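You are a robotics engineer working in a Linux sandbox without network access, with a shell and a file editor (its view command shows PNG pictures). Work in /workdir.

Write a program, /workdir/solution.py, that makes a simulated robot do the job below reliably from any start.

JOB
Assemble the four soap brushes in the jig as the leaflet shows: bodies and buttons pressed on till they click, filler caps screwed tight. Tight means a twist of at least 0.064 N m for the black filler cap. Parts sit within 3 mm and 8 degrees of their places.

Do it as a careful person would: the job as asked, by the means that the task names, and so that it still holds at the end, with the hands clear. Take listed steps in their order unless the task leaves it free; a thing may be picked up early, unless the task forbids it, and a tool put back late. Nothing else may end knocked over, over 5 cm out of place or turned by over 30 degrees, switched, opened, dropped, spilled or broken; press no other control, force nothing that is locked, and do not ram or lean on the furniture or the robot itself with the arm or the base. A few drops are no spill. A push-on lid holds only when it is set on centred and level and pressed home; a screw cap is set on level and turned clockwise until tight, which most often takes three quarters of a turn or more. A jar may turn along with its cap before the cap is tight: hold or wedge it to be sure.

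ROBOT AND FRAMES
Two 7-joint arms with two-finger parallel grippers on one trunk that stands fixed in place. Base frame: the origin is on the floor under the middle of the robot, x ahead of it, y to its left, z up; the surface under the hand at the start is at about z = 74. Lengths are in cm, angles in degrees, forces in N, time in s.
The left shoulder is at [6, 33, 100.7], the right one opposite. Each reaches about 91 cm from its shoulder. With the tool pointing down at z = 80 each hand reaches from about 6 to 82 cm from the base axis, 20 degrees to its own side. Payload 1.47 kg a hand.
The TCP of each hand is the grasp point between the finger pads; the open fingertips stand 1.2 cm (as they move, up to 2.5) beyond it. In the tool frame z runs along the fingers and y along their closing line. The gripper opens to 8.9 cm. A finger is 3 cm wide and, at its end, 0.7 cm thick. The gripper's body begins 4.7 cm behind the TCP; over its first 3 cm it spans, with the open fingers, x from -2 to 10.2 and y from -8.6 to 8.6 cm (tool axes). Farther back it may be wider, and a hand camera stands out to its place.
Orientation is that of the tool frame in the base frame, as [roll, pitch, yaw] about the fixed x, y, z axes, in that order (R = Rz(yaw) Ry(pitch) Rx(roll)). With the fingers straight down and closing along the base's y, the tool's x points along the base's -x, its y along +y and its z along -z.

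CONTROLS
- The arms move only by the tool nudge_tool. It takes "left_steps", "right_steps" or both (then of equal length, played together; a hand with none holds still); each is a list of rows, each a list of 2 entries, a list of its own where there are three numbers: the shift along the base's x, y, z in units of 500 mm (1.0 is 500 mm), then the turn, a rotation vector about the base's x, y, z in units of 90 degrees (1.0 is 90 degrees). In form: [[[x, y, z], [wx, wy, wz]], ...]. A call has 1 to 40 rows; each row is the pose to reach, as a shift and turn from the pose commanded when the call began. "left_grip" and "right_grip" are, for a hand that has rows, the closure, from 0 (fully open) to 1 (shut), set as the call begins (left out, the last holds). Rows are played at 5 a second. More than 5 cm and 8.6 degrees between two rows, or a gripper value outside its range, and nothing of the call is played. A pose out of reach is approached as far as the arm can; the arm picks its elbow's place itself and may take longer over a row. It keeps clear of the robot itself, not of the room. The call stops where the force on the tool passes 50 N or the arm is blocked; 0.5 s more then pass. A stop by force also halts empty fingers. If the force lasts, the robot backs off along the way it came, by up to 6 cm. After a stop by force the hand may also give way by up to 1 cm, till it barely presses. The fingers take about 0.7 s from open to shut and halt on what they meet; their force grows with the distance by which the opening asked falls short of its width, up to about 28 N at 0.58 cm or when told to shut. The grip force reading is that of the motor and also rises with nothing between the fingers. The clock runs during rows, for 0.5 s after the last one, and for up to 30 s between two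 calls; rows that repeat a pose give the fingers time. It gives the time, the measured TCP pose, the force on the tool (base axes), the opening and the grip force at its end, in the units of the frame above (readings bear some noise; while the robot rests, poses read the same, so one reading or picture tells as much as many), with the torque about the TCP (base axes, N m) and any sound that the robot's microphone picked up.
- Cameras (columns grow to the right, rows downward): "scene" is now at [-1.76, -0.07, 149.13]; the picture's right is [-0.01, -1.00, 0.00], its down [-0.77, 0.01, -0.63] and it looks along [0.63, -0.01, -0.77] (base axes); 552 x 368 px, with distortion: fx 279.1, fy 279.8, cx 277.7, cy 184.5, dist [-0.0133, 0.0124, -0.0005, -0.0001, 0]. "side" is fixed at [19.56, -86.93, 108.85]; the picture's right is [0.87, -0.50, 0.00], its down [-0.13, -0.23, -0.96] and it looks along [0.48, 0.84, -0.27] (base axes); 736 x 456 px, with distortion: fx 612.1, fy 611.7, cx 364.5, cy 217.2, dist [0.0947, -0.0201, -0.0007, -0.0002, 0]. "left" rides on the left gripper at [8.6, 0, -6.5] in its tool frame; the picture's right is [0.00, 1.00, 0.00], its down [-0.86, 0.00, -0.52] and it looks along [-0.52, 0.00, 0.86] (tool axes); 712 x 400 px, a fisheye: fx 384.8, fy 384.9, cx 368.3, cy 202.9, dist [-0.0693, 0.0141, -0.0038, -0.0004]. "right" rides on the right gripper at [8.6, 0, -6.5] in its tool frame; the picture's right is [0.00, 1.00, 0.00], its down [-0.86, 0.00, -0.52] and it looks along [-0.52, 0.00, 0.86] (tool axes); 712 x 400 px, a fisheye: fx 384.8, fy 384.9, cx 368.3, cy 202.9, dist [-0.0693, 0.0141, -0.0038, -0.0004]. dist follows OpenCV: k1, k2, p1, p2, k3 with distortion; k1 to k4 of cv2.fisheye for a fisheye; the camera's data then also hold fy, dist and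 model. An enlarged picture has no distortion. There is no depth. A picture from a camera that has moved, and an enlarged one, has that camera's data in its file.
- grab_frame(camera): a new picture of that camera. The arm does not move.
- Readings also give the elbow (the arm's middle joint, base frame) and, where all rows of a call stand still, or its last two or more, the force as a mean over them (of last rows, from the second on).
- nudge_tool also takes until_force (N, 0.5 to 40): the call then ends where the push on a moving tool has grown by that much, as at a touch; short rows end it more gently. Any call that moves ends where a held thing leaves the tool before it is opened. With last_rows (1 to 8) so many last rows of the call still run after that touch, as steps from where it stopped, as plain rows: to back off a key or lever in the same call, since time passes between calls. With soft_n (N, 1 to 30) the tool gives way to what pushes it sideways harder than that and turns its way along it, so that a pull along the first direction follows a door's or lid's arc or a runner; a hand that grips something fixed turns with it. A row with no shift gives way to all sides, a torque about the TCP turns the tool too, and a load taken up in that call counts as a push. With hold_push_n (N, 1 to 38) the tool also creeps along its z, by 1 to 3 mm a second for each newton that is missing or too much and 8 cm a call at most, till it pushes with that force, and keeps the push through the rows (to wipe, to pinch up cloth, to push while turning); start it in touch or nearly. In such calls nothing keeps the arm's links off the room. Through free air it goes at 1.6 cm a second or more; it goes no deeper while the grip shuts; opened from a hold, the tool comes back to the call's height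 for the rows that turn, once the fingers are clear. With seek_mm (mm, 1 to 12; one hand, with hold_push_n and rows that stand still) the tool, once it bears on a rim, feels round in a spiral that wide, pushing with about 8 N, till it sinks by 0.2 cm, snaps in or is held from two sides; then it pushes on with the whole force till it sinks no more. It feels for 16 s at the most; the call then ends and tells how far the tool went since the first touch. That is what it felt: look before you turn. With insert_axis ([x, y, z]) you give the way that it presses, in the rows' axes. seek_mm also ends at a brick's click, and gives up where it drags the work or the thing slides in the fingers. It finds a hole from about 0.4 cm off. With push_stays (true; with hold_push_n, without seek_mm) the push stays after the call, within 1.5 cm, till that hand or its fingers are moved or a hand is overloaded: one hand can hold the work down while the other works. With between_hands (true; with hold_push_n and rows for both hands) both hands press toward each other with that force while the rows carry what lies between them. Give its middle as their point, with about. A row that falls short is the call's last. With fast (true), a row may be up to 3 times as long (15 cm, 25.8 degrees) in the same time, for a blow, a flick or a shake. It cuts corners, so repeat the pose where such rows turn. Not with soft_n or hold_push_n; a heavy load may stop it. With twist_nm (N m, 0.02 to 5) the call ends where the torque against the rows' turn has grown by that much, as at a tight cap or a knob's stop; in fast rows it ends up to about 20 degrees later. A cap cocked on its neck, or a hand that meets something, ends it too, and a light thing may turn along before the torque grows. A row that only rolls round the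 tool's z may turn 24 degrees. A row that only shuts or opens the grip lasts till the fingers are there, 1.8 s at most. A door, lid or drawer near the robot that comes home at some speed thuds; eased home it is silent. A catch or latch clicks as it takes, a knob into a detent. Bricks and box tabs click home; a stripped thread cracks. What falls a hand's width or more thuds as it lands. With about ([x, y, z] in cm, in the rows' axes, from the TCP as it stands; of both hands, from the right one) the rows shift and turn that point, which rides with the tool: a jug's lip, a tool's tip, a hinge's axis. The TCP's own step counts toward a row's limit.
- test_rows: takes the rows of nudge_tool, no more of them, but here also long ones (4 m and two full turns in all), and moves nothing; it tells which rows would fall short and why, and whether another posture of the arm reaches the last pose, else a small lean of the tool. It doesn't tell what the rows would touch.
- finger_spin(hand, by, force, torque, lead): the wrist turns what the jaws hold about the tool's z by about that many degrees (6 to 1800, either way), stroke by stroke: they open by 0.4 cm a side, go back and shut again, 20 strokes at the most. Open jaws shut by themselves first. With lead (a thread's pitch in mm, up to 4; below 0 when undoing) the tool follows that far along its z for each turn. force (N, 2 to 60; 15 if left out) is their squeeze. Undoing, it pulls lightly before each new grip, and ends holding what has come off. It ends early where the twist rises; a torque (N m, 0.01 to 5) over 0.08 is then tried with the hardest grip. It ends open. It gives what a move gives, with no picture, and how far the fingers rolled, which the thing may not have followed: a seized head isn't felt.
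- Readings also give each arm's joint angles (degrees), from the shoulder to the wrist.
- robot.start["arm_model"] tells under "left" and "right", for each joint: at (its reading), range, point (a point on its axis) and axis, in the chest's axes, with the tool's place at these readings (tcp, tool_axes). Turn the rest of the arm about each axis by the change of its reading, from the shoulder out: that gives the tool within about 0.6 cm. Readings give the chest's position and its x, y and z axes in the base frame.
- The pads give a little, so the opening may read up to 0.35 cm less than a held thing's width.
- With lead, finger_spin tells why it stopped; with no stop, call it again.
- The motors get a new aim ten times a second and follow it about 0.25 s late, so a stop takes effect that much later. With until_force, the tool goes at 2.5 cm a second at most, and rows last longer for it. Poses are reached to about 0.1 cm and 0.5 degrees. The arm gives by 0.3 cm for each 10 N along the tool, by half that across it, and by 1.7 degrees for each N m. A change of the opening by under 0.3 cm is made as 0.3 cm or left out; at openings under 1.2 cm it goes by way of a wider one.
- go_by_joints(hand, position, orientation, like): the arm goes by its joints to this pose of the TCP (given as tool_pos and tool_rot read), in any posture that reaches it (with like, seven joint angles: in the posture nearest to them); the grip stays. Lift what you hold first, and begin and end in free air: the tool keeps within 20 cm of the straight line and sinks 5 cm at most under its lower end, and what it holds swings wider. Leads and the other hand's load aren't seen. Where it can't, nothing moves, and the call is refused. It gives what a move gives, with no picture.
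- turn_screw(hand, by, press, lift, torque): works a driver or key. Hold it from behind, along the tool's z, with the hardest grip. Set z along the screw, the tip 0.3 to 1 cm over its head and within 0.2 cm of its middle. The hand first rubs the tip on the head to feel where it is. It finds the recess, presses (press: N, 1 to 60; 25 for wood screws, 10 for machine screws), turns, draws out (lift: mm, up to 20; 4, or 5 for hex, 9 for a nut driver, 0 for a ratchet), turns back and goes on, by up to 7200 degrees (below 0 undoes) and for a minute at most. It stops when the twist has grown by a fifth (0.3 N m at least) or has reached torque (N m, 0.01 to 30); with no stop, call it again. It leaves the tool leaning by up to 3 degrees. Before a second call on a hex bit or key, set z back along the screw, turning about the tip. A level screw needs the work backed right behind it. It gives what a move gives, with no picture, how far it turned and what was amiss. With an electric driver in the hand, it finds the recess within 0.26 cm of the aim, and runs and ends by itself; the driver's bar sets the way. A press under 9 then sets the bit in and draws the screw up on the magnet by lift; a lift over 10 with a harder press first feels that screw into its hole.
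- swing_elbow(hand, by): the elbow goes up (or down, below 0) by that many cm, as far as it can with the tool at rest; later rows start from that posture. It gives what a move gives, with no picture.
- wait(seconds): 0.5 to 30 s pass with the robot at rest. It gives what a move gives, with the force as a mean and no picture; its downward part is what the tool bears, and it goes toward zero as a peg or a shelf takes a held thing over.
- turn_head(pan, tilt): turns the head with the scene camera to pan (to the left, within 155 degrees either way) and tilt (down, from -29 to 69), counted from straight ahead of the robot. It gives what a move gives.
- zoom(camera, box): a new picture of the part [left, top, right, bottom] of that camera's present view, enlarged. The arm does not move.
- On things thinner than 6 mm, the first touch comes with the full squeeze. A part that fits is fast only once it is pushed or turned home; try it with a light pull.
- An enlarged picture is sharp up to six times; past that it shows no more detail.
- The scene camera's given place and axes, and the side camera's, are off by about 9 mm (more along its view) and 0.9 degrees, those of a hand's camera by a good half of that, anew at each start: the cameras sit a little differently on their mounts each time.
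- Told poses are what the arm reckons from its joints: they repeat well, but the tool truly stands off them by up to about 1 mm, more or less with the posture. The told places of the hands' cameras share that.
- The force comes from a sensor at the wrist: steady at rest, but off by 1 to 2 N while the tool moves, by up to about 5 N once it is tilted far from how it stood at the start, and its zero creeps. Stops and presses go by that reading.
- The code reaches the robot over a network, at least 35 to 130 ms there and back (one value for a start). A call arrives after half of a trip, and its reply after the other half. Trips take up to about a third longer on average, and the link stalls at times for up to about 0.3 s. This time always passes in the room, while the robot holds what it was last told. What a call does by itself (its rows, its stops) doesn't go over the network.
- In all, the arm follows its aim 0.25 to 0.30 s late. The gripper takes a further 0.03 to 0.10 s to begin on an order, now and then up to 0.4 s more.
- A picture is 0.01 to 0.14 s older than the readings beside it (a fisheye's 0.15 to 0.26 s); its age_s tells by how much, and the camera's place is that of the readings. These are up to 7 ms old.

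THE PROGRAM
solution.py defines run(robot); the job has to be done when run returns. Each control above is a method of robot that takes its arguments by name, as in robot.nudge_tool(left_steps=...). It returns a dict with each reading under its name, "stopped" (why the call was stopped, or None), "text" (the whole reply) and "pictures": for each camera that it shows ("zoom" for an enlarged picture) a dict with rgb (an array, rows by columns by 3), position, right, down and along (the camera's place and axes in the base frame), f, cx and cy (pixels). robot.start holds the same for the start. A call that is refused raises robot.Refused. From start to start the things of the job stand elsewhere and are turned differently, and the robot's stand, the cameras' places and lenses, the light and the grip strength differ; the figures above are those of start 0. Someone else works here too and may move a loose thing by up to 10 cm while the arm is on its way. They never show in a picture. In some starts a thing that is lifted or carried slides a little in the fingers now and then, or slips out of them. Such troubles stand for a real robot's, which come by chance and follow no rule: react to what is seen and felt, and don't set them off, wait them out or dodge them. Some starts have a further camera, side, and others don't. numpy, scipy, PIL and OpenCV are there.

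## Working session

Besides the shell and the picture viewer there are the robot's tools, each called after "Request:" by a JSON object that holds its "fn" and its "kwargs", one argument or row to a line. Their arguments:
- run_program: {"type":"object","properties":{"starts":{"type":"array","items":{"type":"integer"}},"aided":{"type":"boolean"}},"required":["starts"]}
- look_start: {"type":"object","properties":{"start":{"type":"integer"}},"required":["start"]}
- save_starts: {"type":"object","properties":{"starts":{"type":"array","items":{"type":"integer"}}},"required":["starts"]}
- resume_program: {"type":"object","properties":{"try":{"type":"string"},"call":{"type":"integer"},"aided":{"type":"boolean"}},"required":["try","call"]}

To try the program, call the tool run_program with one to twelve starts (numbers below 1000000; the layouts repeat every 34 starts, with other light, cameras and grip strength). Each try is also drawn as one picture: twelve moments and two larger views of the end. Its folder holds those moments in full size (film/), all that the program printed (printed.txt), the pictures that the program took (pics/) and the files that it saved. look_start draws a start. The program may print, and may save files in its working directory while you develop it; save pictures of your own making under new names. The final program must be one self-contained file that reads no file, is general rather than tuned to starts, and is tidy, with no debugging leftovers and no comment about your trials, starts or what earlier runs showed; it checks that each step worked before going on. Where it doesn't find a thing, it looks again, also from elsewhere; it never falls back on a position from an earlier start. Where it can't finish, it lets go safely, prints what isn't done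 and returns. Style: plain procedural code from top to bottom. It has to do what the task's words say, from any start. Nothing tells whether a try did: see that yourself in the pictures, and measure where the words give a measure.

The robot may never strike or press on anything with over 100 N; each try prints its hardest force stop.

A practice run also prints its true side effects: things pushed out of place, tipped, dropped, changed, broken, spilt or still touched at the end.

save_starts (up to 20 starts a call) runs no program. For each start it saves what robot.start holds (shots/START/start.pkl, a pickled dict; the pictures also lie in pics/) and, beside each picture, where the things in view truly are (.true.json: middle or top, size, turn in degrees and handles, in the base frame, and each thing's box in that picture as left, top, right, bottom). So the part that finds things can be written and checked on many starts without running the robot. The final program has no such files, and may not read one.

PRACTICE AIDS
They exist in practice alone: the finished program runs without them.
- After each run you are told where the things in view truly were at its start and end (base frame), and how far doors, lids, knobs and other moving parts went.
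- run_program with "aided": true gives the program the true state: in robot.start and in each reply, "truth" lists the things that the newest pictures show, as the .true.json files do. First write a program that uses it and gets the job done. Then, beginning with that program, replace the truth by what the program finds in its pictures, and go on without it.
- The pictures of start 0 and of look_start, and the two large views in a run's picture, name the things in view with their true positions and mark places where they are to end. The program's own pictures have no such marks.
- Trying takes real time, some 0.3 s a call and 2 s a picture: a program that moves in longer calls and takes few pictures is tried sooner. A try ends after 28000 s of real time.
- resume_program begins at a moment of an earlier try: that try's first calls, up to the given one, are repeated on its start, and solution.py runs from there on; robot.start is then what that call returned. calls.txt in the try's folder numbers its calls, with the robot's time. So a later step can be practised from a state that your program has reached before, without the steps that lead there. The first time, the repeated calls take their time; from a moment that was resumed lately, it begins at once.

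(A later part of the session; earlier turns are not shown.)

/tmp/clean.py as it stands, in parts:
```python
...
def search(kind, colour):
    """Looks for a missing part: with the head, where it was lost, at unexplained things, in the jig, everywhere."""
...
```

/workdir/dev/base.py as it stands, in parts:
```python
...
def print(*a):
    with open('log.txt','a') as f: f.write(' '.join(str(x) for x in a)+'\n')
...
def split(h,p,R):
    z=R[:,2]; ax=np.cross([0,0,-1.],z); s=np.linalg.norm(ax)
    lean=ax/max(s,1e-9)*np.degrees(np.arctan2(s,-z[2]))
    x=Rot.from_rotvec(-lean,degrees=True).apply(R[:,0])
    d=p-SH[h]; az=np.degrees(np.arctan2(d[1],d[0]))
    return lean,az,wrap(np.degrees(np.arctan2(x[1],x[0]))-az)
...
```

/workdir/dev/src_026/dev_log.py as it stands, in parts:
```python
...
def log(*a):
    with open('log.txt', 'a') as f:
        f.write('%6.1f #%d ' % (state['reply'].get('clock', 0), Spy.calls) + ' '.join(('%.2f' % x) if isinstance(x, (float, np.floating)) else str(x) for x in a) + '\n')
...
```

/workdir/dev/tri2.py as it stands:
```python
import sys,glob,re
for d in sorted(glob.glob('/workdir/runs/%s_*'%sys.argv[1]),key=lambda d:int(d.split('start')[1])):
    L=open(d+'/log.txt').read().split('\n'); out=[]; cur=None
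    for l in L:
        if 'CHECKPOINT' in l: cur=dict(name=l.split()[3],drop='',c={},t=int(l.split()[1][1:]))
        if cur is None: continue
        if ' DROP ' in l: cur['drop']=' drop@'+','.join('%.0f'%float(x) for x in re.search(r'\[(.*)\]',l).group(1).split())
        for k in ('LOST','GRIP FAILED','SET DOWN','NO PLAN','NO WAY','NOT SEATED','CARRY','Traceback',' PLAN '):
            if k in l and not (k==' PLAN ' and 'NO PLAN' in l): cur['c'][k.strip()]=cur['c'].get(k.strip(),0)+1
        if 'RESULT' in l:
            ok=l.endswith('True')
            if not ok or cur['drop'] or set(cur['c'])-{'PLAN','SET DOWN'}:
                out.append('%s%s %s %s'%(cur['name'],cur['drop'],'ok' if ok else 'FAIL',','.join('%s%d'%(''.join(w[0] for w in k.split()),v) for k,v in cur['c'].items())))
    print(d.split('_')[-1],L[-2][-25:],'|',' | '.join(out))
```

Request:
{"fn": "run_program", "kwargs": {
  "starts": [27,61,95,129,24,25,26,29,30,31,32,105],
  "aided": true
}}

```text
start 27: the program ran to its end; ended at 1683 s after 1135 calls; force stops 0; side effects: none; picture: runs/029_start27/film.png
truly, at the start (base frame, cm): green bristle pad middle [80.5, -26.6, 76.2], turned 138.0 degrees; pump plunger middle [72.5, -15.0, 76.1], turned -90.0 degrees; blue bristle pad middle [87.3, 1.5, 75.3], turned 102.0 degrees; pump plunger middle [49.7, -9.1, 75.2], turned 117.0 degrees; pink bristle pad middle [77.7, -34.7, 76.2], turned 70.0 degrees; pump plunger middle [51.6, -29.0, 75.2], turned -144.0 degrees; yellow bristle pad middle [78.5, -20.8, 76.2], turned -90.0 degrees; pump plunger middle [65.3, -32.9, 76.1], turned 43.0 degrees; green brush body middle [71.3, 35.7, 76.3], turned -90.0 degrees; orange button middle [63.4, -20.7, 75.5], turned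 -9.0 degrees; black filler cap middle [68.3, -22.3, 75.6], turned 116.0 degrees; blue brush body middle [63.1, 22.8, 76.3], turned -93.0 degrees; orange button middle [55.5, -13.9, 74.6], turned 155.0 degrees; black filler cap middle [49.1, -16.3, 74.7], turned 123.0 degrees; pink brush body middle [69.2, 44.4, 76.3], turned -92.0 degrees; orange button middle [67.8, -26.6, 75.5], turned -90.0 degrees
truly, at the end (base frame, cm): green bristle pad middle [66.1, 14.5, 77.4], turned 89.0 degrees; pump plunger middle [66.2, 7.9, 79.9], turned -75.0 degrees; blue bristle pad middle [66.1, 7.9, 77.4], turned 89.0 degrees; pump plunger middle [66.2, 14.4, 79.9], turned 143.0 degrees; pink bristle pad middle [66.3, 1.3, 77.4], turned 90.0 degrees; pump plunger middle [66.3, 1.3, 79.9], turned -118.0 degrees; yellow bristle pad middle [66.3, -5.3, 77.4], turned -90.0 degrees; pump plunger middle [66.3, -5.3, 79.9], turned 65.0 degrees; green brush body middle [71.5, 14.4, 79.6], turned -91.0 degrees; orange button middle [66.1, 7.9, 80.9], turned 6.0 degrees; black filler cap middle [77.3, 7.7, 81.0], turned -176.0 degrees; blue brush body middle [71.5, 7.8, 79.6], turned -91.0 degrees; orange button middle [66.1, 14.5, 80.9], turned 172.0 degrees; black filler cap middle [77.3, 14.3, 81.0], turned -153.0 degrees; pink brush body middle [71.6, 1.2, 79.6], turned -91.0 degrees; orange button middle [66.3, 1.3, 80.9], turned -111.0 degrees

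start 61: the program ran to its end; ended at 1561 s after 1068 calls; force stops 0; side effects: none; picture: runs/029_start61/film.png
truly, at the start (base frame, cm): green bristle pad middle [80.5, -26.6, 76.2], turned 138.0 degrees; pump plunger middle [72.5, -15.0, 76.1], turned -90.0 degrees; blue bristle pad middle [87.3, 1.5, 75.3], turned 102.0 degrees; pump plunger middle [49.7, -9.1, 75.2], turned 117.0 degrees; pink bristle pad middle [77.7, -34.7, 76.2], turned 70.0 degrees; pump plunger middle [51.6, -29.0, 75.2], turned -144.0 degrees; yellow bristle pad middle [78.5, -20.8, 76.2], turned -90.0 degrees; pump plunger middle [65.3, -32.9, 76.1], turned 43.0 degrees; green brush body middle [71.3, 35.7, 76.3], turned -90.0 degrees; orange button middle [63.4, -20.7, 75.5], turned -9.0 degrees; black filler cap middle [68.3, -22.3, 75.6], turned 116.0 degrees; blue brush body middle [63.1, 22.8, 76.3], turned -93.0 degrees; orange button middle [55.5, -13.9, 74.6], turned 155.0 degrees; black filler cap middle [49.1, -16.3, 74.7], turned 123.0 degrees; pink brush body middle [69.2, 44.4, 76.3], turned -92.0 degrees; orange button middle [67.8, -26.6, 75.5], turned -90.0 degrees
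truly, at the end (base frame, cm): green bristle pad middle [66.2, 14.6, 77.4], turned 89.0 degrees; pump plunger middle [66.1, 7.9, 79.9], turned -77.0 degrees; blue bristle pad middle [66.1, 7.9, 77.4], turned 89.0 degrees; pump plunger middle [66.3, 14.6, 79.9], turned 142.0 degrees; pink bristle pad middle [66.1, 1.3, 77.4], turned 89.0 degrees; pump plunger middle [66.3, -5.3, 79.9], turned -115.0 degrees; yellow bristle pad middle [66.3, -5.3, 77.4], turned -91.0 degrees; pump plunger middle [66.2, 1.4, 79.9], turned 70.0 degrees; green brush body middle [71.6, 14.5, 79.6], turned -91.0 degrees; orange button middle [66.0, 7.9, 80.9], turned 6.0 degrees; black filler cap middle [77.2, 7.8, 81.0], turned -178.0 degrees; blue brush body middle [71.4, 7.8, 79.6], turned -91.0 degrees; orange button middle [66.2, 14.6, 80.9], turned -178.0 degrees; black filler cap middle [77.4, 14.4, 81.0], turned -164.0 degrees; pink brush body middle [71.4, 1.3, 79.6], turned -91.0 degrees; orange button middle [66.1, 1.3, 80.9], turned -96.0 degrees

start 95: the program ran to its end; ended at 1868 s after 1296 calls; force stops 0; side effects: none; picture: runs/029_start95/film.png
truly, at the start (base frame, cm): green bristle pad middle [80.5, -26.6, 76.2], turned 138.0 degrees; pump plunger middle [72.5, -15.0, 76.1], turned -90.0 degrees; blue bristle pad middle [87.3, 1.5, 75.3], turned 102.0 degrees; pump plunger middle [49.7, -9.1, 75.2], turned 117.0 degrees; pink bristle pad middle [77.7, -34.7, 76.2], turned 70.0 degrees; pump plunger middle [51.6, -29.0, 75.2], turned -144.0 degrees; yellow bristle pad middle [78.5, -20.8, 76.2], turned -90.0 degrees; pump plunger middle [65.3, -32.9, 76.1], turned 43.0 degrees; green brush body middle [71.3, 35.7, 76.3], turned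 -90.0 degrees; orange button middle [63.4, -20.7, 75.5], turned -9.0 degrees; black filler cap middle [68.3, -22.3, 75.6], turned 116.0 degrees; blue brush body middle [63.1, 22.8, 76.3], turned -93.0 degrees; orange button middle [55.5, -13.9, 74.6], turned 155.0 degrees; black filler cap middle [49.1, -16.3, 74.7], turned 123.0 degrees; pink brush body middle [69.2, 44.4, 76.3], turned -92.0 degrees; orange button middle [67.8, -26.6, 75.5], turned -90.0 degrees
truly, at the end (base frame, cm): green bristle pad middle [66.3, 14.5, 77.4], turned 89.0 degrees; pump plunger middle [66.0, 7.8, 79.9], turned -74.0 degrees; blue bristle pad middle [66.0, 7.9, 77.4], turned 89.0 degrees; pump plunger middle [66.3, 14.5, 79.9], turned 147.0 degrees; pink bristle pad middle [66.0, 1.3, 77.4], turned 89.0 degrees; pump plunger middle [66.2, -5.3, 79.9], turned -125.0 degrees; yellow bristle pad middle [66.1, -5.3, 77.4], turned -91.0 degrees; pump plunger middle [66.0, 1.3, 79.9], turned 76.0 degrees; green brush body middle [71.6, 14.4, 79.6], turned -91.0 degrees; orange button middle [66.0, 7.9, 80.9], turned 3.0 degrees; black filler cap middle [77.2, 7.7, 81.0], turned -166.0 degrees; blue brush body middle [71.3, 7.8, 79.6], turned -91.0 degrees; orange button middle [66.2, 14.5, 80.9], turned -174.0 degrees; black filler cap middle [77.4, 14.3, 81.0], turned -164.0 degrees; pink brush body middle [71.3, 1.2, 79.6], turned -91.0 degrees; orange button middle [66.0, 1.3, 80.9], turned -93.0 degrees

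start 129: the program ran to its end; ended at 1684 s after 1142 calls; force stops 0; side effects: none; picture: runs/029_start129/film.png
truly, at the start (base frame, cm): green bristle pad middle [80.5, -26.6, 76.2], turned 138.0 degrees; pump plunger middle [72.5, -15.0, 76.1], turned -90.0 degrees; blue bristle pad middle [87.3, 1.5, 75.3], turned 102.0 degrees; pump plunger middle [49.7, -9.1, 75.2], turned 117.0 degrees; pink bristle pad middle [77.7, -34.7, 76.2], turned 70.0 degrees; pump plunger middle [51.6, -29.0, 75.2], turned -144.0 degrees; yellow bristle pad middle [78.5, -20.8, 76.2], turned -90.0 degrees; pump plunger middle [65.3, -32.9, 76.1], turned 43.0 degrees; green brush body middle [71.3, 35.7, 76.3], turned -90.0 degrees; orange button middle [63.4, -20.7, 75.5], turned -9.0 degrees; black filler cap middle [68.3, -22.3, 75.6], turned 116.0 degrees; blue brush body middle [63.1, 22.8, 76.3], turned -93.0 degrees; orange button middle [55.5, -13.9, 74.6], turned 155.0 degrees; black filler cap middle [49.1, -16.3, 74.7], turned 123.0 degrees; pink brush body middle [69.2, 44.4, 76.3], turned -92.0 degrees; orange button middle [67.8, -26.6, 75.5], turned -90.0 degrees
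truly, at the end (base frame, cm): green bristle pad middle [66.2, 14.5, 77.4], turned 89.0 degrees; pump plunger middle [66.2, 1.4, 79.9], turned -79.0 degrees; blue bristle pad middle [66.0, 7.9, 77.4], turned 89.0 degrees; pump plunger middle [66.3, 14.6, 79.9], turned 151.0 degrees; pink bristle pad middle [66.2, 1.3, 77.4], turned 89.0 degrees; pump plunger middle [66.2, -5.2, 79.9], turned -129.0 degrees; yellow bristle pad middle [66.1, -5.2, 77.4], turned -90.0 degrees; pump plunger middle [66.0, 7.9, 79.9], turned 74.0 degrees; green brush body middle [71.6, 14.4, 79.6], turned -91.0 degrees; orange button middle [66.0, 7.9, 80.9], turned 13.0 degrees; black filler cap middle [77.2, 7.7, 81.0], turned -172.0 degrees; blue brush body middle [71.3, 7.8, 79.6], turned -91.0 degrees; orange button middle [66.2, 14.5, 80.9], turned 179.0 degrees; black filler cap middle [77.4, 14.3, 81.0], turned -161.0 degrees; pink brush body middle [71.5, 1.2, 79.6], turned -91.0 degrees; orange button middle [66.2, 1.3, 80.9], turned -85.0 degrees

start 24: the program ran to its end; ended at 1487 s after 1028 calls; force stops 0; side effects: none; picture: runs/029_start24/film.png
truly, at the start (base frame, cm): green bristle pad middle [69.5, -29.5, 76.2], turned 131.0 degrees; pump plunger middle [58.3, -11.9, 76.1], turned -104.0 degrees; blue bristle pad middle [77.2, -7.3, 75.3], turned 103.0 degrees; pump plunger middle [62.5, -19.1, 76.1], turned -145.0 degrees; pink bristle pad middle [74.8, -36.9, 75.9], turned -83.0 degrees; pump plunger middle [50.5, -30.2, 76.1], turned -9.0 degrees; yellow bristle pad middle [68.5, -20.8, 76.2], turned -90.0 degrees; pump plunger middle [54.5, -37.4, 76.1], turned -166.0 degrees; green brush body middle [61.3, 35.7, 76.3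], turned -90.0 degrees; orange button middle [55.9, -20.9, 75.5], turned -15.0 degrees; black filler cap middle [37.3, -16.3, 74.7], turned 74.0 degrees; blue brush body middle [61.3, 23.7, 76.3], turned -90.0 degrees; orange button middle [43.2, -21.4, 74.6], turned -68.0 degrees; black filler cap middle [48.6, -14.9, 74.7], turned 145.0 degrees; pink brush body middle [73.1, 29.7, 76.3], turned -177.0 degrees; orange button middle [57.8, -26.6, 75.5], turned -90.0 degrees
truly, at the end (base frame, cm): green bristle pad middle [56.2, 14.6, 77.4], turned 89.0 degrees; pump plunger middle [56.3, 14.6, 79.9], turned -121.0 degrees; blue bristle pad middle [56.0, 8.0, 77.4], turned 89.0 degrees; pump plunger middle [56.1, 1.5, 79.9], turned -134.0 degrees; pink bristle pad middle [56.1, 1.4, 77.4], turned -91.0 degrees; pump plunger middle [56.1, -5.1, 79.9], turned 11.0 degrees; yellow bristle pad middle [56.1, -5.2, 77.4], turned -90.0 degrees; pump plunger middle [56.1, 8.0, 79.9], turned -128.0 degrees; green brush body middle [61.6, 14.5, 79.6], turned -91.0 degrees; orange button middle [56.1, 1.4, 80.9], turned -5.0 degrees; black filler cap middle [67.2, 7.8, 81.0], turned 145.0 degrees; blue brush body middle [61.3, 7.9, 79.6], turned -91.0 degrees; orange button middle [56.1, -5.2, 80.9], turned -47.0 degrees; black filler cap middle [67.3, -5.4, 81.0], turned 128.0 degrees; pink brush body middle [61.5, 1.3, 79.6], turned -91.0 degrees; orange button middle [56.2, 14.6, 80.9], turned -53.0 degrees

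start 25: the program ran to its end; ended at 1440 s after 957 calls; force stops 0; side effects: none; picture: runs/029_start25/film.png
truly, at the start (base frame, cm): green bristle pad middle [71.5, -38.4, 76.0], turned 128.0 degrees; pump plunger middle [62.4, -30.7, 76.1], turned -86.0 degrees; blue bristle pad middle [81.6, 6.7, 75.3], turned 61.0 degrees; pump plunger middle [66.8, -18.1, 76.1], turned 67.0 degrees; pink bristle pad middle [76.9, -27.8, 76.2], turned -74.0 degrees; pump plunger middle [49.0, -9.1, 75.2], turned 138.0 degrees; yellow bristle pad middle [73.5, -20.8, 76.2], turned -90.0 degrees; pump plunger middle [48.5, -33.8, 75.2], turned -166.0 degrees; green brush body middle [66.3, 35.7, 76.3], turned -90.0 degrees; orange button middle [38.8, -21.0, 74.6], turned -80.0 degrees; black filler cap middle [48.7, -17.7, 74.7], turned -58.0 degrees; blue brush body middle [66.3, 23.7, 76.3], turned -90.0 degrees; orange button middle [59.7, -13.7, 75.5], turned 20.0 degrees; black filler cap middle [55.7, -13.5, 75.6], turned -16.0 degrees; pink brush body middle [66.3, 41.7, 76.3], turned -90.0 degrees; orange button middle [62.8, -26.6, 75.5], turned -90.0 degrees
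truly, at the end (base frame, cm): green bristle pad middle [61.2, 14.5, 77.4], turned 87.0 degrees; pump plunger middle [61.2, 1.4, 79.9], turned -55.0 degrees; blue bristle pad middle [61.1, 8.0, 77.4], turned 89.0 degrees; pump plunger middle [61.1, 7.9, 79.9], turned 85.0 degrees; pink bristle pad middle [61.1, 1.4, 77.4], turned -91.0 degrees; pump plunger middle [61.2, 14.4, 79.9], turned 166.0 degrees; yellow bristle pad middle [61.1, -5.2, 77.4], turned -90.0 degrees; pump plunger middle [61.1, -5.1, 79.9], turned -142.0 degrees; green brush body middle [66.5, 14.4, 79.6], turned -91.0 degrees; orange button middle [61.1, -5.2, 80.9], turned -67.0 degrees; black filler cap middle [72.3, 7.8, 81.0], turned 16.0 degrees; blue brush body middle [66.4, 7.9, 79.6], turned -91.0 degrees; orange button middle [61.1, 14.5, 80.9], turned 39.0 degrees; black filler cap middle [72.3, 14.4, 81.0], turned 19.0 degrees; pink brush body middle [66.5, 1.3, 79.6], turned -91.0 degrees; orange button middle [61.1, 1.4, 80.9], turned -22.0 degrees

start 26: the program ran to its end; ended at 1660 s after 1083 calls; force stops 0; side effects: none; picture: runs/029_start26/film.png
truly, at the start (base frame, cm): green bristle pad middle [74.9, -33.4, 75.7], turned 126.0 degrees; pump plunger middle [47.6, -5.0, 75.2], turned 155.0 degrees; blue bristle pad middle [77.0, 16.8, 75.3], turned 59.0 degrees; pump plunger middle [49.0, -25.4, 75.2], turned -162.0 degrees; pink bristle pad middle [69.5, -21.7, 76.2], turned 176.0 degrees; pump plunger middle [60.0, -23.8, 76.1], turned 106.0 degrees; yellow bristle pad middle [66.1, -15.8, 76.2], turned 97.0 degrees; pump plunger middle [55.9, -35.6, 75.2], turned 170.0 degrees; green brush body middle [61.3, 40.7, 76.3], turned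 -90.0 degrees; orange button middle [46.2, -18.1, 74.6], turned 125.0 degrees; black filler cap middle [58.0, -9.3, 75.6], turned 93.0 degrees; blue brush body middle [61.3, 28.7, 76.3], turned -90.0 degrees; orange button middle [46.4, -12.1, 74.7], turned -167.0 degrees; black filler cap middle [40.4, -16.7, 74.7], turned 143.0 degrees; pink brush body middle [47.7, 29.3, 75.8], turned 1.0 degrees; orange button middle [41.2, -10.7, 74.6], turned 118.0 degrees
truly, at the end (base frame, cm): green bristle pad middle [56.2, 19.6, 77.4], turned 89.0 degrees; pump plunger middle [56.3, 19.6, 79.9], turned 176.0 degrees; blue bristle pad middle [56.1, 13.0, 77.4], turned 89.0 degrees; pump plunger middle [56.1, -0.2, 79.9], turned -137.0 degrees; pink bristle pad middle [56.1, 6.3, 77.4], turned 88.0 degrees; pump plunger middle [56.2, 6.4, 79.9], turned 138.0 degrees; yellow bristle pad middle [56.1, -0.2, 77.4], turned 89.0 degrees; pump plunger middle [56.1, 12.9, 79.9], turned -145.0 degrees; green brush body middle [61.6, 19.5, 79.6], turned -91.0 degrees; orange button middle [56.1, 6.3, 80.9], turned 154.0 degrees; black filler cap middle [67.4, 19.4, 81.0], turned 163.0 degrees; blue brush body middle [61.4, 12.9, 79.6], turned -91.0 degrees; orange button middle [56.1, -0.2, 80.9], turned -30.0 degrees; black filler cap middle [67.3, -0.4, 81.0], turned -173.0 degrees; pink brush body middle [61.4, 6.3, 79.6], turned -91.0 degrees; orange button middle [56.2, 19.6, 80.9], turned 157.0 degrees

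start 29: the program ran to its end; ended at 1628 s after 1077 calls; force stops 0; side effects: none; picture: runs/029_start29/film.png
truly, at the start (base frame, cm): green bristle pad middle [77.6, -41.5, 76.2], turned 9.0 degrees; pump plunger middle [71.0, -39.8, 76.1], turned -7.0 degrees; blue bristle pad middle [85.8, -12.3, 75.7], turned -98.0 degrees; pump plunger middle [54.8, -39.6, 75.2], turned 82.0 degrees; pink bristle pad middle [79.1, -49.1, 75.9], turned -40.0 degrees; pump plunger middle [70.5, -35.7, 76.1], turned -50.0 degrees; yellow bristle pad middle [82.1, -30.5, 76.2], turned -38.0 degrees; pump plunger middle [67.7, -45.5, 76.1], turned -153.0 degrees; green brush body middle [71.3, 25.7, 76.3], turned -90.0 degrees; orange button middle [58.0, -22.3, 74.6], turned -6.0 degrees; black filler cap middle [55.7, -30.7, 74.7], turned -10.0 degrees; blue brush body middle [71.3, 13.7, 76.3], turned -90.0 degrees; orange button middle [61.5, -32.4, 75.5], turned 120.0 degrees; black filler cap middle [50.7, -30.4, 74.7], turned 52.0 degrees; pink brush body middle [67.0, 33.5, 76.3], turned -69.0 degrees; orange button middle [66.1, -23.1, 75.5], turned 69.0 degrees
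truly, at the end (base frame, cm): green bristle pad middle [66.3, 4.6, 77.4], turned 89.0 degrees; pump plunger middle [66.3, -2.0, 79.9], turned 25.0 degrees; blue bristle pad middle [66.3, -2.0, 77.4], turned -91.0 degrees; pump plunger middle [66.4, 4.6, 79.9], turned 120.0 degrees; pink bristle pad middle [66.2, -8.6, 77.4], turned 89.0 degrees; pump plunger middle [66.2, -8.6, 79.9], turned -37.0 degrees; yellow bristle pad middle [66.2, -15.2, 77.4], turned -91.0 degrees; pump plunger middle [66.2, -15.2, 79.9], turned -131.0 degrees; green brush body middle [71.6, 4.5, 79.6], turned -91.0 degrees; orange button middle [66.1, -15.2, 80.9], turned 6.0 degrees; black filler cap middle [77.4, -8.8, 81.0], turned 17.0 degrees; blue brush body middle [71.6, -2.1, 79.6], turned -91.0 degrees; orange button middle [66.3, -2.0, 80.9], turned 154.0 degrees; black filler cap middle [77.3, -15.4, 81.0], turned 105.0 degrees; pink brush body middle [71.5, -8.7, 79.6], turned -91.0 degrees; orange button middle [66.2, -8.6, 80.9], turned 30.0 degrees

start 30: the program ran to its end; ended at 1548 s after 974 calls; force stops 0; side effects: none; picture: runs/029_start30/film.png
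truly, at the start (base frame, cm): green bristle pad middle [68.5, -26.6, 76.2], turned -90.0 degrees; pump plunger middle [61.2, -17.9, 76.1], turned -109.0 degrees; blue bristle pad middle [68.5, -15.0, 76.2], turned -90.0 degrees; pump plunger middle [42.1, -10.7, 75.2], turned -9.0 degrees; pink bristle pad middle [73.2, -33.4, 76.2], turned 156.0 degrees; pump plunger middle [62.8, -25.0, 76.1], turned -116.0 degrees; yellow bristle pad middle [68.5, -20.8, 76.2], turned -90.0 degrees; pump plunger middle [53.4, -40.6, 75.2], turned -29.0 degrees; green brush body middle [61.3, 35.7, 76.3], turned -90.0 degrees; orange button middle [38.7, -22.2, 74.6], turned 107.0 degrees; black filler cap middle [58.4, -14.2, 75.6], turned 83.0 degrees; blue brush body middle [61.3, 23.7, 76.3], turned -90.0 degrees; orange button middle [50.2, -17.6, 75.5], turned 125.0 degrees; black filler cap middle [36.8, -12.7, 74.7], turned -173.0 degrees; pink brush body middle [61.3, 41.7, 76.3], turned -90.0 degrees; orange button middle [43.7, -19.0, 74.6], turned 44.0 degrees
truly, at the end (base frame, cm): green bristle pad middle [56.2, 14.6, 77.4], turned -91.0 degrees; pump plunger middle [56.2, 8.0, 79.9], turned -80.0 degrees; blue bristle pad middle [56.2, 8.0, 77.4], turned -91.0 degrees; pump plunger middle [56.3, -5.2, 79.9], turned -11.0 degrees; pink bristle pad middle [56.2, 1.3, 77.4], turned 91.0 degrees; pump plunger middle [56.2, 14.6, 79.9], turned -80.0 degrees; yellow bristle pad middle [56.2, -5.2, 77.4], turned -91.0 degrees; pump plunger middle [56.2, 1.3, 79.8], turned 14.0 degrees; green brush body middle [61.6, 14.5, 79.6], turned -91.0 degrees; orange button middle [56.2, -5.2, 80.9], turned 119.0 degrees; black filler cap middle [67.4, 14.4, 81.0], turned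 145.0 degrees; blue brush body middle [61.5, 7.9, 79.6], turned -91.0 degrees; orange button middle [56.2, 14.6, 80.9], turned 152.0 degrees; black filler cap middle [67.4, -5.4, 81.0], turned -130.0 degrees; pink brush body middle [61.6, 1.3, 79.6], turned -91.0 degrees; orange button middle [56.2, 1.3, 80.9], turned 60.0 degrees

start 31: the program ran to its end; ended at 1514 s after 974 calls; force stops 0; side effects: none; picture: runs/029_start31/film.png
truly, at the start (base frame, cm): green bristle pad middle [69.6, -24.0, 76.2], turned -90.0 degrees; pump plunger middle [54.5, -26.3, 76.1], turned 72.0 degrees; blue bristle pad middle [77.4, 16.6, 75.3], turned -163.0 degrees; pump plunger middle [51.7, -25.4, 76.1], turned 140.0 degrees; pink bristle pad middle [72.0, -30.1, 76.2], turned -168.0 degrees; pump plunger middle [59.1, -16.1, 76.1], turned 51.0 degrees; yellow bristle pad middle [68.5, -15.8, 76.2], turned -90.0 degrees; pump plunger middle [46.5, -29.0, 75.2], turned -77.0 degrees; green brush body middle [61.3, 40.7, 76.3], turned -90.0 degrees; orange button middle [57.1, -10.8, 75.5], turned -78.0 degrees; black filler cap middle [45.4, -19.7, 74.7], turned 48.0 degrees; blue brush body middle [61.3, 28.7, 76.3], turned -90.0 degrees; orange button middle [52.2, -20.3, 75.5], turned 108.0 degrees; black filler cap middle [47.7, -10.2, 74.7], turned 163.0 degrees; pink brush body middle [61.3, 46.7, 76.3], turned -90.0 degrees; orange button middle [57.8, -21.6, 75.5], turned -90.0 degrees
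truly, at the end (base frame, cm): green bristle pad middle [56.2, 19.5, 77.4], turned -92.0 degrees; pump plunger middle [56.2, 13.0, 79.9], turned 136.0 degrees; blue bristle pad middle [56.1, 13.0, 77.4], turned 89.0 degrees; pump plunger middle [56.1, 6.3, 79.9], turned 176.0 degrees; pink bristle pad middle [56.0, 6.4, 77.4], turned -91.0 degrees; pump plunger middle [56.3, 19.5, 79.9], turned 81.0 degrees; yellow bristle pad middle [56.0, -0.3, 77.4], turned -91.0 degrees; pump plunger middle [56.1, -0.2, 79.9], turned -50.0 degrees; green brush body middle [61.6, 19.4, 79.6], turned -91.0 degrees; orange button middle [56.2, 19.5, 80.9], turned -73.0 degrees; black filler cap middle [67.2, 6.2, 81.0], turned 72.0 degrees; blue brush body middle [61.4, 12.9, 79.6], turned -91.0 degrees; orange button middle [56.0, -0.3, 80.9], turned 117.0 degrees; black filler cap middle [67.3, 12.8, 81.0], turned 156.0 degrees; pink brush body middle [61.3, 6.3, 79.6], turned -91.0 degrees; orange button middle [56.0, 6.4, 80.9], turned -64.0 degrees

start 32: the program ran to its end; ended at 1407 s after 927 calls; force stops 0; side effects: none; picture: runs/029_start32/film.png
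truly, at the start (base frame, cm): green bristle pad middle [63.5, -31.6, 76.2], turned -90.0 degrees; pump plunger middle [56.0, -16.7, 76.1], turned 125.0 degrees; blue bristle pad middle [63.5, -20.0, 76.2], turned -90.0 degrees; pump plunger middle [47.5, -34.2, 76.1], turned 104.0 degrees; pink bristle pad middle [65.8, -39.5, 76.2], turned -163.0 degrees; pump plunger middle [43.7, -13.7, 75.2], turned 91.0 degrees; yellow bristle pad middle [65.4, -26.1, 76.2], turned 149.0 degrees; pump plunger middle [60.9, -37.3, 76.1], turned -113.0 degrees; green brush body middle [56.3, 30.7, 76.3], turned -90.0 degrees; orange button middle [52.8, -20.0, 75.5], turned -90.0 degrees; black filler cap middle [40.8, -17.4, 74.7], turned 61.0 degrees; blue brush body middle [56.3, 18.7, 76.3], turned -90.0 degrees; orange button middle [35.7, -18.6, 74.6], turned 52.0 degrees; black filler cap middle [53.1, -26.9, 75.6], turned 6.0 degrees; pink brush body middle [56.3, 36.7, 76.3], turned -90.0 degrees; orange button middle [47.7, -30.7, 75.5], turned -105.0 degrees
truly, at the end (base frame, cm): green bristle pad middle [51.0, 9.6, 77.4], turned -92.0 degrees; pump plunger middle [51.3, -3.7, 79.9], turned 151.0 degrees; blue bristle pad middle [51.2, 3.0, 77.4], turned -91.0 degrees; pump plunger middle [51.2, -10.2, 79.9], turned 163.0 degrees; pink bristle pad middle [51.2, -3.7, 77.4], turned -93.0 degrees; pump plunger middle [51.2, 3.1, 79.9], turned 92.0 degrees; yellow bristle pad middle [51.1, -10.2, 77.4], turned 89.0 degrees; pump plunger middle [51.1, 9.6, 79.9], turned -57.0 degrees; green brush body middle [56.4, 9.5, 79.6], turned -91.0 degrees; orange button middle [51.0, 9.6, 80.9], turned -57.0 degrees; black filler cap middle [62.4, -3.8, 81.0], turned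 134.0 degrees; blue brush body middle [56.5, 3.0, 79.6], turned -91.0 degrees; orange button middle [51.1, -10.2, 80.9], turned 50.0 degrees; black filler cap middle [62.4, 2.9, 81.0], turned 75.0 degrees; pink brush body middle [56.5, -3.7, 79.6], turned -91.0 degrees; orange button middle [51.2, 3.0, 80.9], turned -68.0 degrees

start 105: the program ran to its end; ended at 1875 s after 1163 calls; force stops 0; side effects: none; picture: runs/029_start105/film.png
truly, at the start (base frame, cm): green bristle pad middle [76.8, -28.8, 75.8], turned -102.0 degrees; pump plunger middle [58.0, 0.0, 75.2], turned 21.0 degrees; blue bristle pad middle [87.9, -4.9, 75.3], turned -46.0 degrees; pump plunger middle [73.6, -13.2, 76.1], turned 119.0 degrees; pink bristle pad middle [77.5, -15.6, 76.2], turned 3.0 degrees; pump plunger middle [50.7, 1.0, 75.2], turned -15.0 degrees; yellow bristle pad middle [84.9, -21.5, 75.8], turned -94.0 degrees; pump plunger middle [67.4, -25.3, 76.1], turned -90.0 degrees; green brush body middle [71.3, 45.7, 76.3], turned -90.0 degrees; orange button middle [67.8, -5.0, 75.5], turned -90.0 degrees; black filler cap middle [58.9, -3.8, 75.2], turned -1.0 degrees; blue brush body middle [71.3, 33.7, 76.3], turned -90.0 degrees; orange button middle [68.9, -12.0, 75.5], turned 26.0 degrees; black filler cap middle [54.2, -7.4, 74.7], turned 35.0 degrees; pink brush body middle [71.3, 51.7, 76.3], turned -90.0 degrees; orange button middle [58.3, -12.8, 74.6], turned 90.0 degrees
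truly, at the end (base frame, cm): green bristle pad middle [66.2, 24.5, 77.4], turned -91.0 degrees; pump plunger middle [66.2, 17.8, 79.9], turned 45.0 degrees; blue bristle pad middle [66.2, 17.9, 77.4], turned -91.0 degrees; pump plunger middle [66.3, 11.2, 79.9], turned 131.0 degrees; pink bristle pad middle [66.3, 11.3, 77.4], turned 92.0 degrees; pump plunger middle [66.2, 24.4, 79.9], turned -1.0 degrees; yellow bristle pad middle [66.3, 4.7, 77.4], turned -91.0 degrees; pump plunger middle [66.3, 4.6, 79.9], turned -73.0 degrees; green brush body middle [71.5, 24.4, 79.6], turned -91.0 degrees; orange button middle [66.2, 24.5, 80.9], turned -92.0 degrees; black filler cap middle [77.4, 17.7, 81.0], turned 74.0 degrees; blue brush body middle [71.6, 17.8, 79.6], turned -91.0 degrees; orange button middle [66.3, 4.7, 80.9], turned 42.0 degrees; black filler cap middle [77.4, 11.1, 81.0], turned 99.0 degrees; pink brush body middle [71.6, 11.2, 79.6], turned -91.0 degrees; orange button middle [66.2, 17.9, 80.9], turned 85.0 degrees
```

```bash
cd /workdir; python dev/tri2.py 029; for d in runs/029_*; do echo "${d#runs/029_} printed=$(wc -c < $d/printed.txt) ok=$(grep -c 'RESULT.*True' $d/log.txt) snaps=$(grep -c 'HEARD.*snap' $d/log.txt) other=$(grep HEARD $d/log.txt | grep -vc snap) caps: $(grep screwed $d/log.txt | awk '{printf "%.0f/%s/%s ", $4,$6,$7}')"; done; python dev/near.py 029 | head -2
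```

```text
start24 28 END real 3514 pics 131 | 
start25 57 END real 3428 pics 126 | 
start26 83 END real 3688 pics 143 | 
start27 35 END real 3983 pics 140 | pad0 ok P2,C1,L1
start29 77 END real 3901 pics 126 | 
start30 74 END real 3596 pics 134 | 
start31 74 END real 3524 pics 126 | 
start32 27 END real 3366 pics 126 | 
start61 68 END real 3688 pics 131 | 
start95 96 END real 4399 pics 149 | 
start105 63 END real 4077 pics 175 | body0 ok P2,C1,L1 | body2 ok P2,C1,L1
start129 42 END real 4000 pics 143 | pad3 ok P1,L1
start105 printed=0 ok=20 snaps=8 other=0 caps: 722/0.198/True 721/0.203/True 721/0.310/True 708/0.212/True 
start129 printed=0 ok=20 snaps=8 other=0 caps: 723/0.160/True 727/0.161/True 723/0.169/True 723/0.180/True 
start24 printed=0 ok=20 snaps=8 other=0 caps: 724/0.295/True 722/0.221/True 722/0.251/True 818/0.265/True 
start25 printed=0 ok=20 snaps=8 other=0 caps: 721/0.175/True 721/0.204/True 721/0.229/True 722/0.277/True 
start26 printed=0 ok=20 snaps=8 other=0 caps: 724/0.309/True 723/0.258/True 723/0.294/True 724/0.252/True 
start27 printed=0 ok=20 snaps=8 other=0 caps: 724/0.280/True 734/0.199/True 725/0.322/True 723/0.251/True 
start29 printed=0 ok=20 snaps=8 other=0 caps: 724/0.212/True 723/0.242/True 719/0.160/True 723/0.200/True 
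start30 printed=0 ok=20 snaps=8 other=0 caps: 723/0.232/True 724/0.192/True 722/0.201/True 723/0.179/True 
start31 printed=0 ok=20 snaps=8 other=0 caps: 722/0.191/True 721/0.179/True 722/0.301/True 723/0.297/True 
start32 printed=0 ok=20 snaps=8 other=0 caps: 724/0.241/True 723/0.259/True 723/0.259/True 722/0.210/True 
start61 printed=0 ok=20 snaps=8 other=0 caps: 721/0.220/True 724/0.238/True 772/0.231/True 773/0.290/True 
start95 printed=0 ok=20 snaps=8 other=0 caps: 721/0.160/True 724/0.248/True 736/0.180/True 721/0.239/True 
{'CARRY': 3, 'LOST': 4, 'SET DOWN': 10, 'wider': 3, 'WOUND UP': 1}
pecks [(('body', 1), 47), (('body', 2), 1), (('button', 1), 48), (('cap', 1), 48), (('pad', 0), 1), (('pad', 1), 46), (('pad', 2), 1), (('plunger', 1), 48)]
```

```bash
cd /workdir; grep -A6 -E 'screwed (818|772|773|708)' runs/029_start{24,61,105}/log.txt | grep -E 'screwed|seated' | cut -d: -f2- | cut -c1-200; grep CHECKPOINT runs/029_start95/log.txt | awk '{printf "%s@%s ", $4,$6}'; echo; awk '/CHECKPOINT pad1/{p=1} p{print} /RESULT pad 1/{exit}' runs/029_start129/log.txt | grep -E 'PLAN|down|shut|SET|locate|RESULT' | cut -c1-160; grep -h 'HARD' runs/029_*/log.txt | awk '{print $4}' | sed 's/.*fit_part>//' | sort | uniq -c
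```

```text
1552.0 #1062 screwed 772.98 twist 0.290 True | cap [77.2, 7.8, 81.0] tilt 0 yaw -88.0
runs/029_start61/log.txt-1555.8 #1066 seated? [77.51 -5.47 80.31] tilt 0.2 dir -90 yaw 60.0 off [ 0.04 -0.03  0.04] share 0.85 | err [  0.31 -13.27   0.01] true tilt 0 yaw -88.0
runs/029_start61/log.txt-1555.8 #1066       dump d050_seated
1865.0 #1157 screwed 708.18 twist 0.212 True | cap [77.4, 11.1, 81.0] tilt 0 yaw -171.0
runs/029_start105/log.txt-1869.0 #1161 seated? [77.51  4.54 80.43] tilt 0.7 dir 25 yaw 75.1 off [ 0.   -0.08  0.21] share 0.81 | err [ 0.12 -6.56  0.13] true tilt 0 yaw -171.0
runs/029_start105/log.txt-1869.0 #1161       dump d080_seated
pad1@128 pad3@177 pad0@202 pad2@224 body1@255 body3@302 body0@353 body2@382 plunger0@431 plunger1@473 plunger2@520 plunger3@565 button0@614 button1@644 button2@695 button3@742 cap0@847 cap1@919 cap2@1069 cap3@1190 
 304.5 #146 PLAN pad 1 right cost 11.11 False [87.25  1.48 75.81] tool 45.00 point [-1.1   0.    1.85] in tool [-0.    0.    2.09]
 316.1 #150 down False [0.02 0.02 0.03] [ 0.  -0.1  0.2]
 317.1 #151 shut 3.01 27.5 [ 0.2 -0.2  0.2]
 318.2 #152 SET DOWN [52.98  4.54 73.97] tilt 0.2 dir -154 yaw 44.8 2.72
 348.7 #170 locate pad blue left [53.01  4.6  75.85] 3 -> [53.09  4.53 74.02] tilt 1.5 dir -143 yaw 44.7 share 0.97 | err [ 0.06 -0.09  0.02] true tilt 0 yaw -1
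 358.5 #174 locate pad blue left [53.05  4.5  75.81] 1.70 -> [53.04  4.47 73.96] tilt 1.1 dir 66 yaw 45.2 share 1.05 | err [ 0.05 -0.11 -0.04] true tilt 0 yaw -
 358.5 #174 PLAN pad 1 left cost 0.55 True [53.06  4.5  75.81] tool 0.00 point [0.   0.   1.85] in tool [0.   0.   1.91]
 367.8 #178 down False [-0.03  0.03  0.  ] [ 0.3  0.1 -0.2]
 369.0 #179 shut 3.01 27.8 [ 0.1  0.  -0. ]
 387.7 #197 RESULT pad 1 True
      1 bring>set_on>move>play>command
      4 press_home>push>play>command
     18 press_home>unload>play>command
      3 set_on>sight_seat>carry>travel>pass_over>move>play>command
```

```bash
cd /workdir; dev/final.sh; python -c "import solution"; diff dev/solution_final_026.py solution.py; grep -cE '^\s*log\(|DEV|truth|open\(|pickle|imwrite' solution.py; md5sum solution.py; cp solution.py dev/solution_final_030.py; ls runs | sed 's/.*start//' | sort -n | uniq | tr '\n' ' '
```

```text
unused top: []
1966 lines; long: []
505c505,506
<     points += [[-5.9, y, z] for y in (-1.8, 1.8) for z in (-8, -12)]
---
>     points += [[x, y, z] for y in (-1.8, 0, 1.8)
>                for x, z in ((-2, -6.2), (-3.3, -8), (-4.6, -8), (-5.9, -8), (-5.9, -10), (-5.9, -12))]
1051c1052
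<             "measured": False, "placed": False, "failed": [], "relays": 0, "presses": 0}
---
>             "measured": False, "placed": False, "failed": [], "touches": [], "relays": 0, "presses": 0}
1225c1226,1227
<             ((0, -0.8, 1.85), 90, 0, 4.6, 3.0), ((0, 0, 0.9), 0, 0, 2.9, 3.5), ((0, 0, 0.9), 90, 0, 4.5, 4.0)],
---
>             ((0, -0.8, 1.85), 90, 0, 4.6, 3.0), ((0, 0, 0.9), 0, 0, 2.9, 3.5), ((0, 0, 0.9), 90, 0, 4.5, 4.0),
>             ((-1.1, 0, 1.85), 0, 0, 3.0, 2.0)],
1289c1291,1292
<     Poses like failed ones cost more. A pad that is hard to get at may be taken askew: the fingers turn it.
---
>     Poses like failed ones cost more, and so do those that lie below one where the hand has touched something.
>     A pad that is hard to get at may be taken askew: the fingers turn it.
1300a1304,1306
>     for touch in part["touches"]:
>         below = np.linalg.norm(poses[..., :3, 3] - touch[:3, 3] + UP, axis=-1) < 1.2
>         costs += 10 * below * (np.sum(poses[..., :3, :3] * touch[:3, :3], axis=(-1, -2)) > 2.98)
1437c1443
<     return abs(reading(plan["hand"], "width") - plan["width"]) < 0.4
---
>     return abs(reading(plan["hand"], "width") - plan["width"]) < 0.4 and reading(plan["hand"], "finger_force") > 3
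1477,1478c1483,1486
<     blocked = play(hand, between(hand, state["aim"][hand], goal, step=0.5) + [goal], until_force=6)
<     if not blocked or tool_pose(hand)[2, 3] < goal[2, 3] + 0.1:
---
>     blocked = descend(hand, goal, 6)
>     if blocked and tool_pose(hand)[2, 3] > goal[2, 3] + 0.1:
>         part["touches"].append(tool_pose(hand))
>     else:
1498,1500c1506,1508
< def descend(hand, goal):
<     """Goes down to a pose unless it touches something on the way. Returns why it stopped, if it did."""
<     return play(hand, between(hand, state["aim"][hand], goal, step=0.5) + [goal] * 2, until_force=8)
---
> def descend(hand, goal, force=8):
>     """Goes slowly down to a pose unless it touches something on the way. Returns why it stopped, if it did."""
>     return play(hand, between(hand, state["aim"][hand], goal, step=0.25) + [goal] * 2, until_force=force)
1571c1579
<     if not (np.isfinite(cost) and carry(plan, shifted(goal, 0.6 * UP))):
---
>     if not (np.isfinite(cost) and carry(plan, shifted(goal, HOVER * UP))):
1573c1581
<         carry(plan, shifted(goal, 0.6 * UP))
---
>         carry(plan, shifted(goal, HOVER * UP))
1576a1585
>     descend(hand, shifted(goal, 0.6 * UP))
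0
375aadf7f9b1ada8feba397147fb83ba  solution.py
0 1 2 3 4 5 6 7 8 9 10 11 12 13 14 15 16 17 18 19 20 21 22 23 24 25 26 27 28 29 30 31 32 33 34 36 37 38 39 41 43 45 46 49 51 55 58 61 62 67 68 69 70 71 72 73 74 75 76 77 78 79 92 95 102 104 105 106 108 110 112 114 116 118 120 122 124 129 137 139 141 143 145 147 149 151 153 155 157 159 171 173 
```

```bash
cd /workdir; python - <<'P'
import glob,re,numpy as np
v=[]
for f in glob.glob('runs/02[4579]_*/log.txt'):
    last=None
    for l in open(f):
        m=re.search(r'screwed ([\d.]+) twist ([\d.]+) True',l)
        if m: last=float(m[1])
        m=re.search(r'seated\? .* off \[([^\]]*)\]',l)
        if m and last: v.append((float(m[1].split()[2]),last,f[5:17])); last=None
z=np.array([a[0] for a in v]); print(len(z),np.percentile(z,[0,5,50,95,100])); print(sorted(v)[-5:]); print(sorted(a[1] for a in v)[:5])
P
awk '/CHECKPOINT cap/{b=""} {b=b"\n"$0} /screwed 708/{print b; exit}' runs/029_start105/log.txt | grep -vE 'mount|push|dump|swing' | cut -c1-130 | awk 'NR<10 || NR%5==0' | head -24; awk '/screwed 708/{for(i=NR-6;i<NR;i++)print a[i]} {a[NR]=$0}' runs/029_start105/log.txt | cut -c1-130
```

```text
184 [-0.28   -0.08    0.04    0.2585  0.36  ]
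[(0.28, 733.64, '029_start27/'), (0.29, 720.58, '025_start139'), (0.29, 723.67, '029_start61/'), (0.34, 721.14, '029_start95/'), (0.36, 727.22, '029_start129')]
[701.08, 708.18, 712.35, 716.32, 717.58]

1737.0 #1080 CHECKPOINT cap3 call 1080 real 3735 pics 172
1737.0 #1080 PLAN cap 3 right cost 6.23 True [ 69.71 -31.47  74.62] tool 40.00 point [0.  0.  0.7] in tool [-1.2   0.    2.23]
1747.4 #1085 hover cap right [ 69.61 -31.44  73.92] tilt 0.0 dir -11 yaw 86.8 moved [-0.1   0.02  0.  ] share 0.84 | err [ -7.79 -
1751.9 #1087 down False [-0.01 -0.04  0.01] [-0.1  0.   0.2]
1753.0 #1088 shut 2.15 28.3 [0.  0.1 0.2]
1758.3 #1091 in hand [76.29  0.69 83.16] tilt 0.3 dir -121 yaw 74.9 moved [-0.03 -0.01  0.01] share 0.59 | err [ -1.12 -10.41   2.
1758.3 #1091 support [66.33  4.59 78.22] tilt 0.0 dir 163 yaw 0.0 moved [ 0.24 -0.01 -0.  ] share 0.90 | err [ 0.07 -6.61  0.02] t
1762.9 #1093   above | cap [77.4, 11.1, 81.0] tilt 0 yaw -171.0
1769.8 #1101 peck cap (0, 0) height 0.52 gave way [-0.03  0.03] 4.50
1795.1 #1114      turn 239.91 [ 0.19 -0.02  0.35] [2.03 0.35 0.6 ] twist 0.122
1809.9 #1123      turn 344.15 [ 0.23 -0.06  0.24] [2.35 0.3  1.51] twist 0.079
1814.2 #1128      turn 356.75 [ 0.29 -0.03  0.22] [ 0.78 -0.34  2.39] twist 0.031
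1829.3 #1137      turn 479.52 [ 0.23 -0.06  0.1 ] [ 2.31 -1.31  1.1 ] twist -0.099
1862.3 #1154      turn 701.25 [ 0.19 -0.08 -0.04] [1.95 0.08 0.01] twist 0.107
1853.8 #1149      turn 671.16 [ 0.25 -0.06  0.01] [ 3.09 -0.77  0.6 ] twist -0.042
1860.4 #1154       STOP nudge_tool stopped in row 7 (right hand): the torque grew by the amount asked; the commanded pose is now t
1862.3 #1154      turn 701.25 [ 0.19 -0.08 -0.04] [1.95 0.08 0.01] twist 0.107
1863.2 #1155      turn 703.48 [ 0.23 -0.09 -0.05] [ 1.07 -0.04  1.01] twist 0.173
1864.2 #1156      turn 705.88 [ 0.22 -0.09 -0.05] [ 1.99 -0.47  2.01] twist 0.188
1865.0 #1157      turn 708.18 [ 0.23 -0.08 -0.06] [-0.69 -0.9   3.01] twist 0.212
```

```bash
cd /workdir && md5sum solution.py dev/solution_final_030.py && wc -l solution.py && python -m py_compile solution.py && echo ok && grep -n -i -E "truth|open\(|pickle|debug|imwrite|np\.save|np\.load" solution.py | head; ls runs | tail -5; df -h /workdir | tail -1
```

```text
375aadf7f9b1ada8feba397147fb83ba  solution.py
375aadf7f9b1ada8feba397147fb83ba  dev/solution_final_030.py
1965 solution.py
ok
029_start30
029_start31
029_start32
029_start61
029_start95
/dev/vda        252G   19G   63G  23% /
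```

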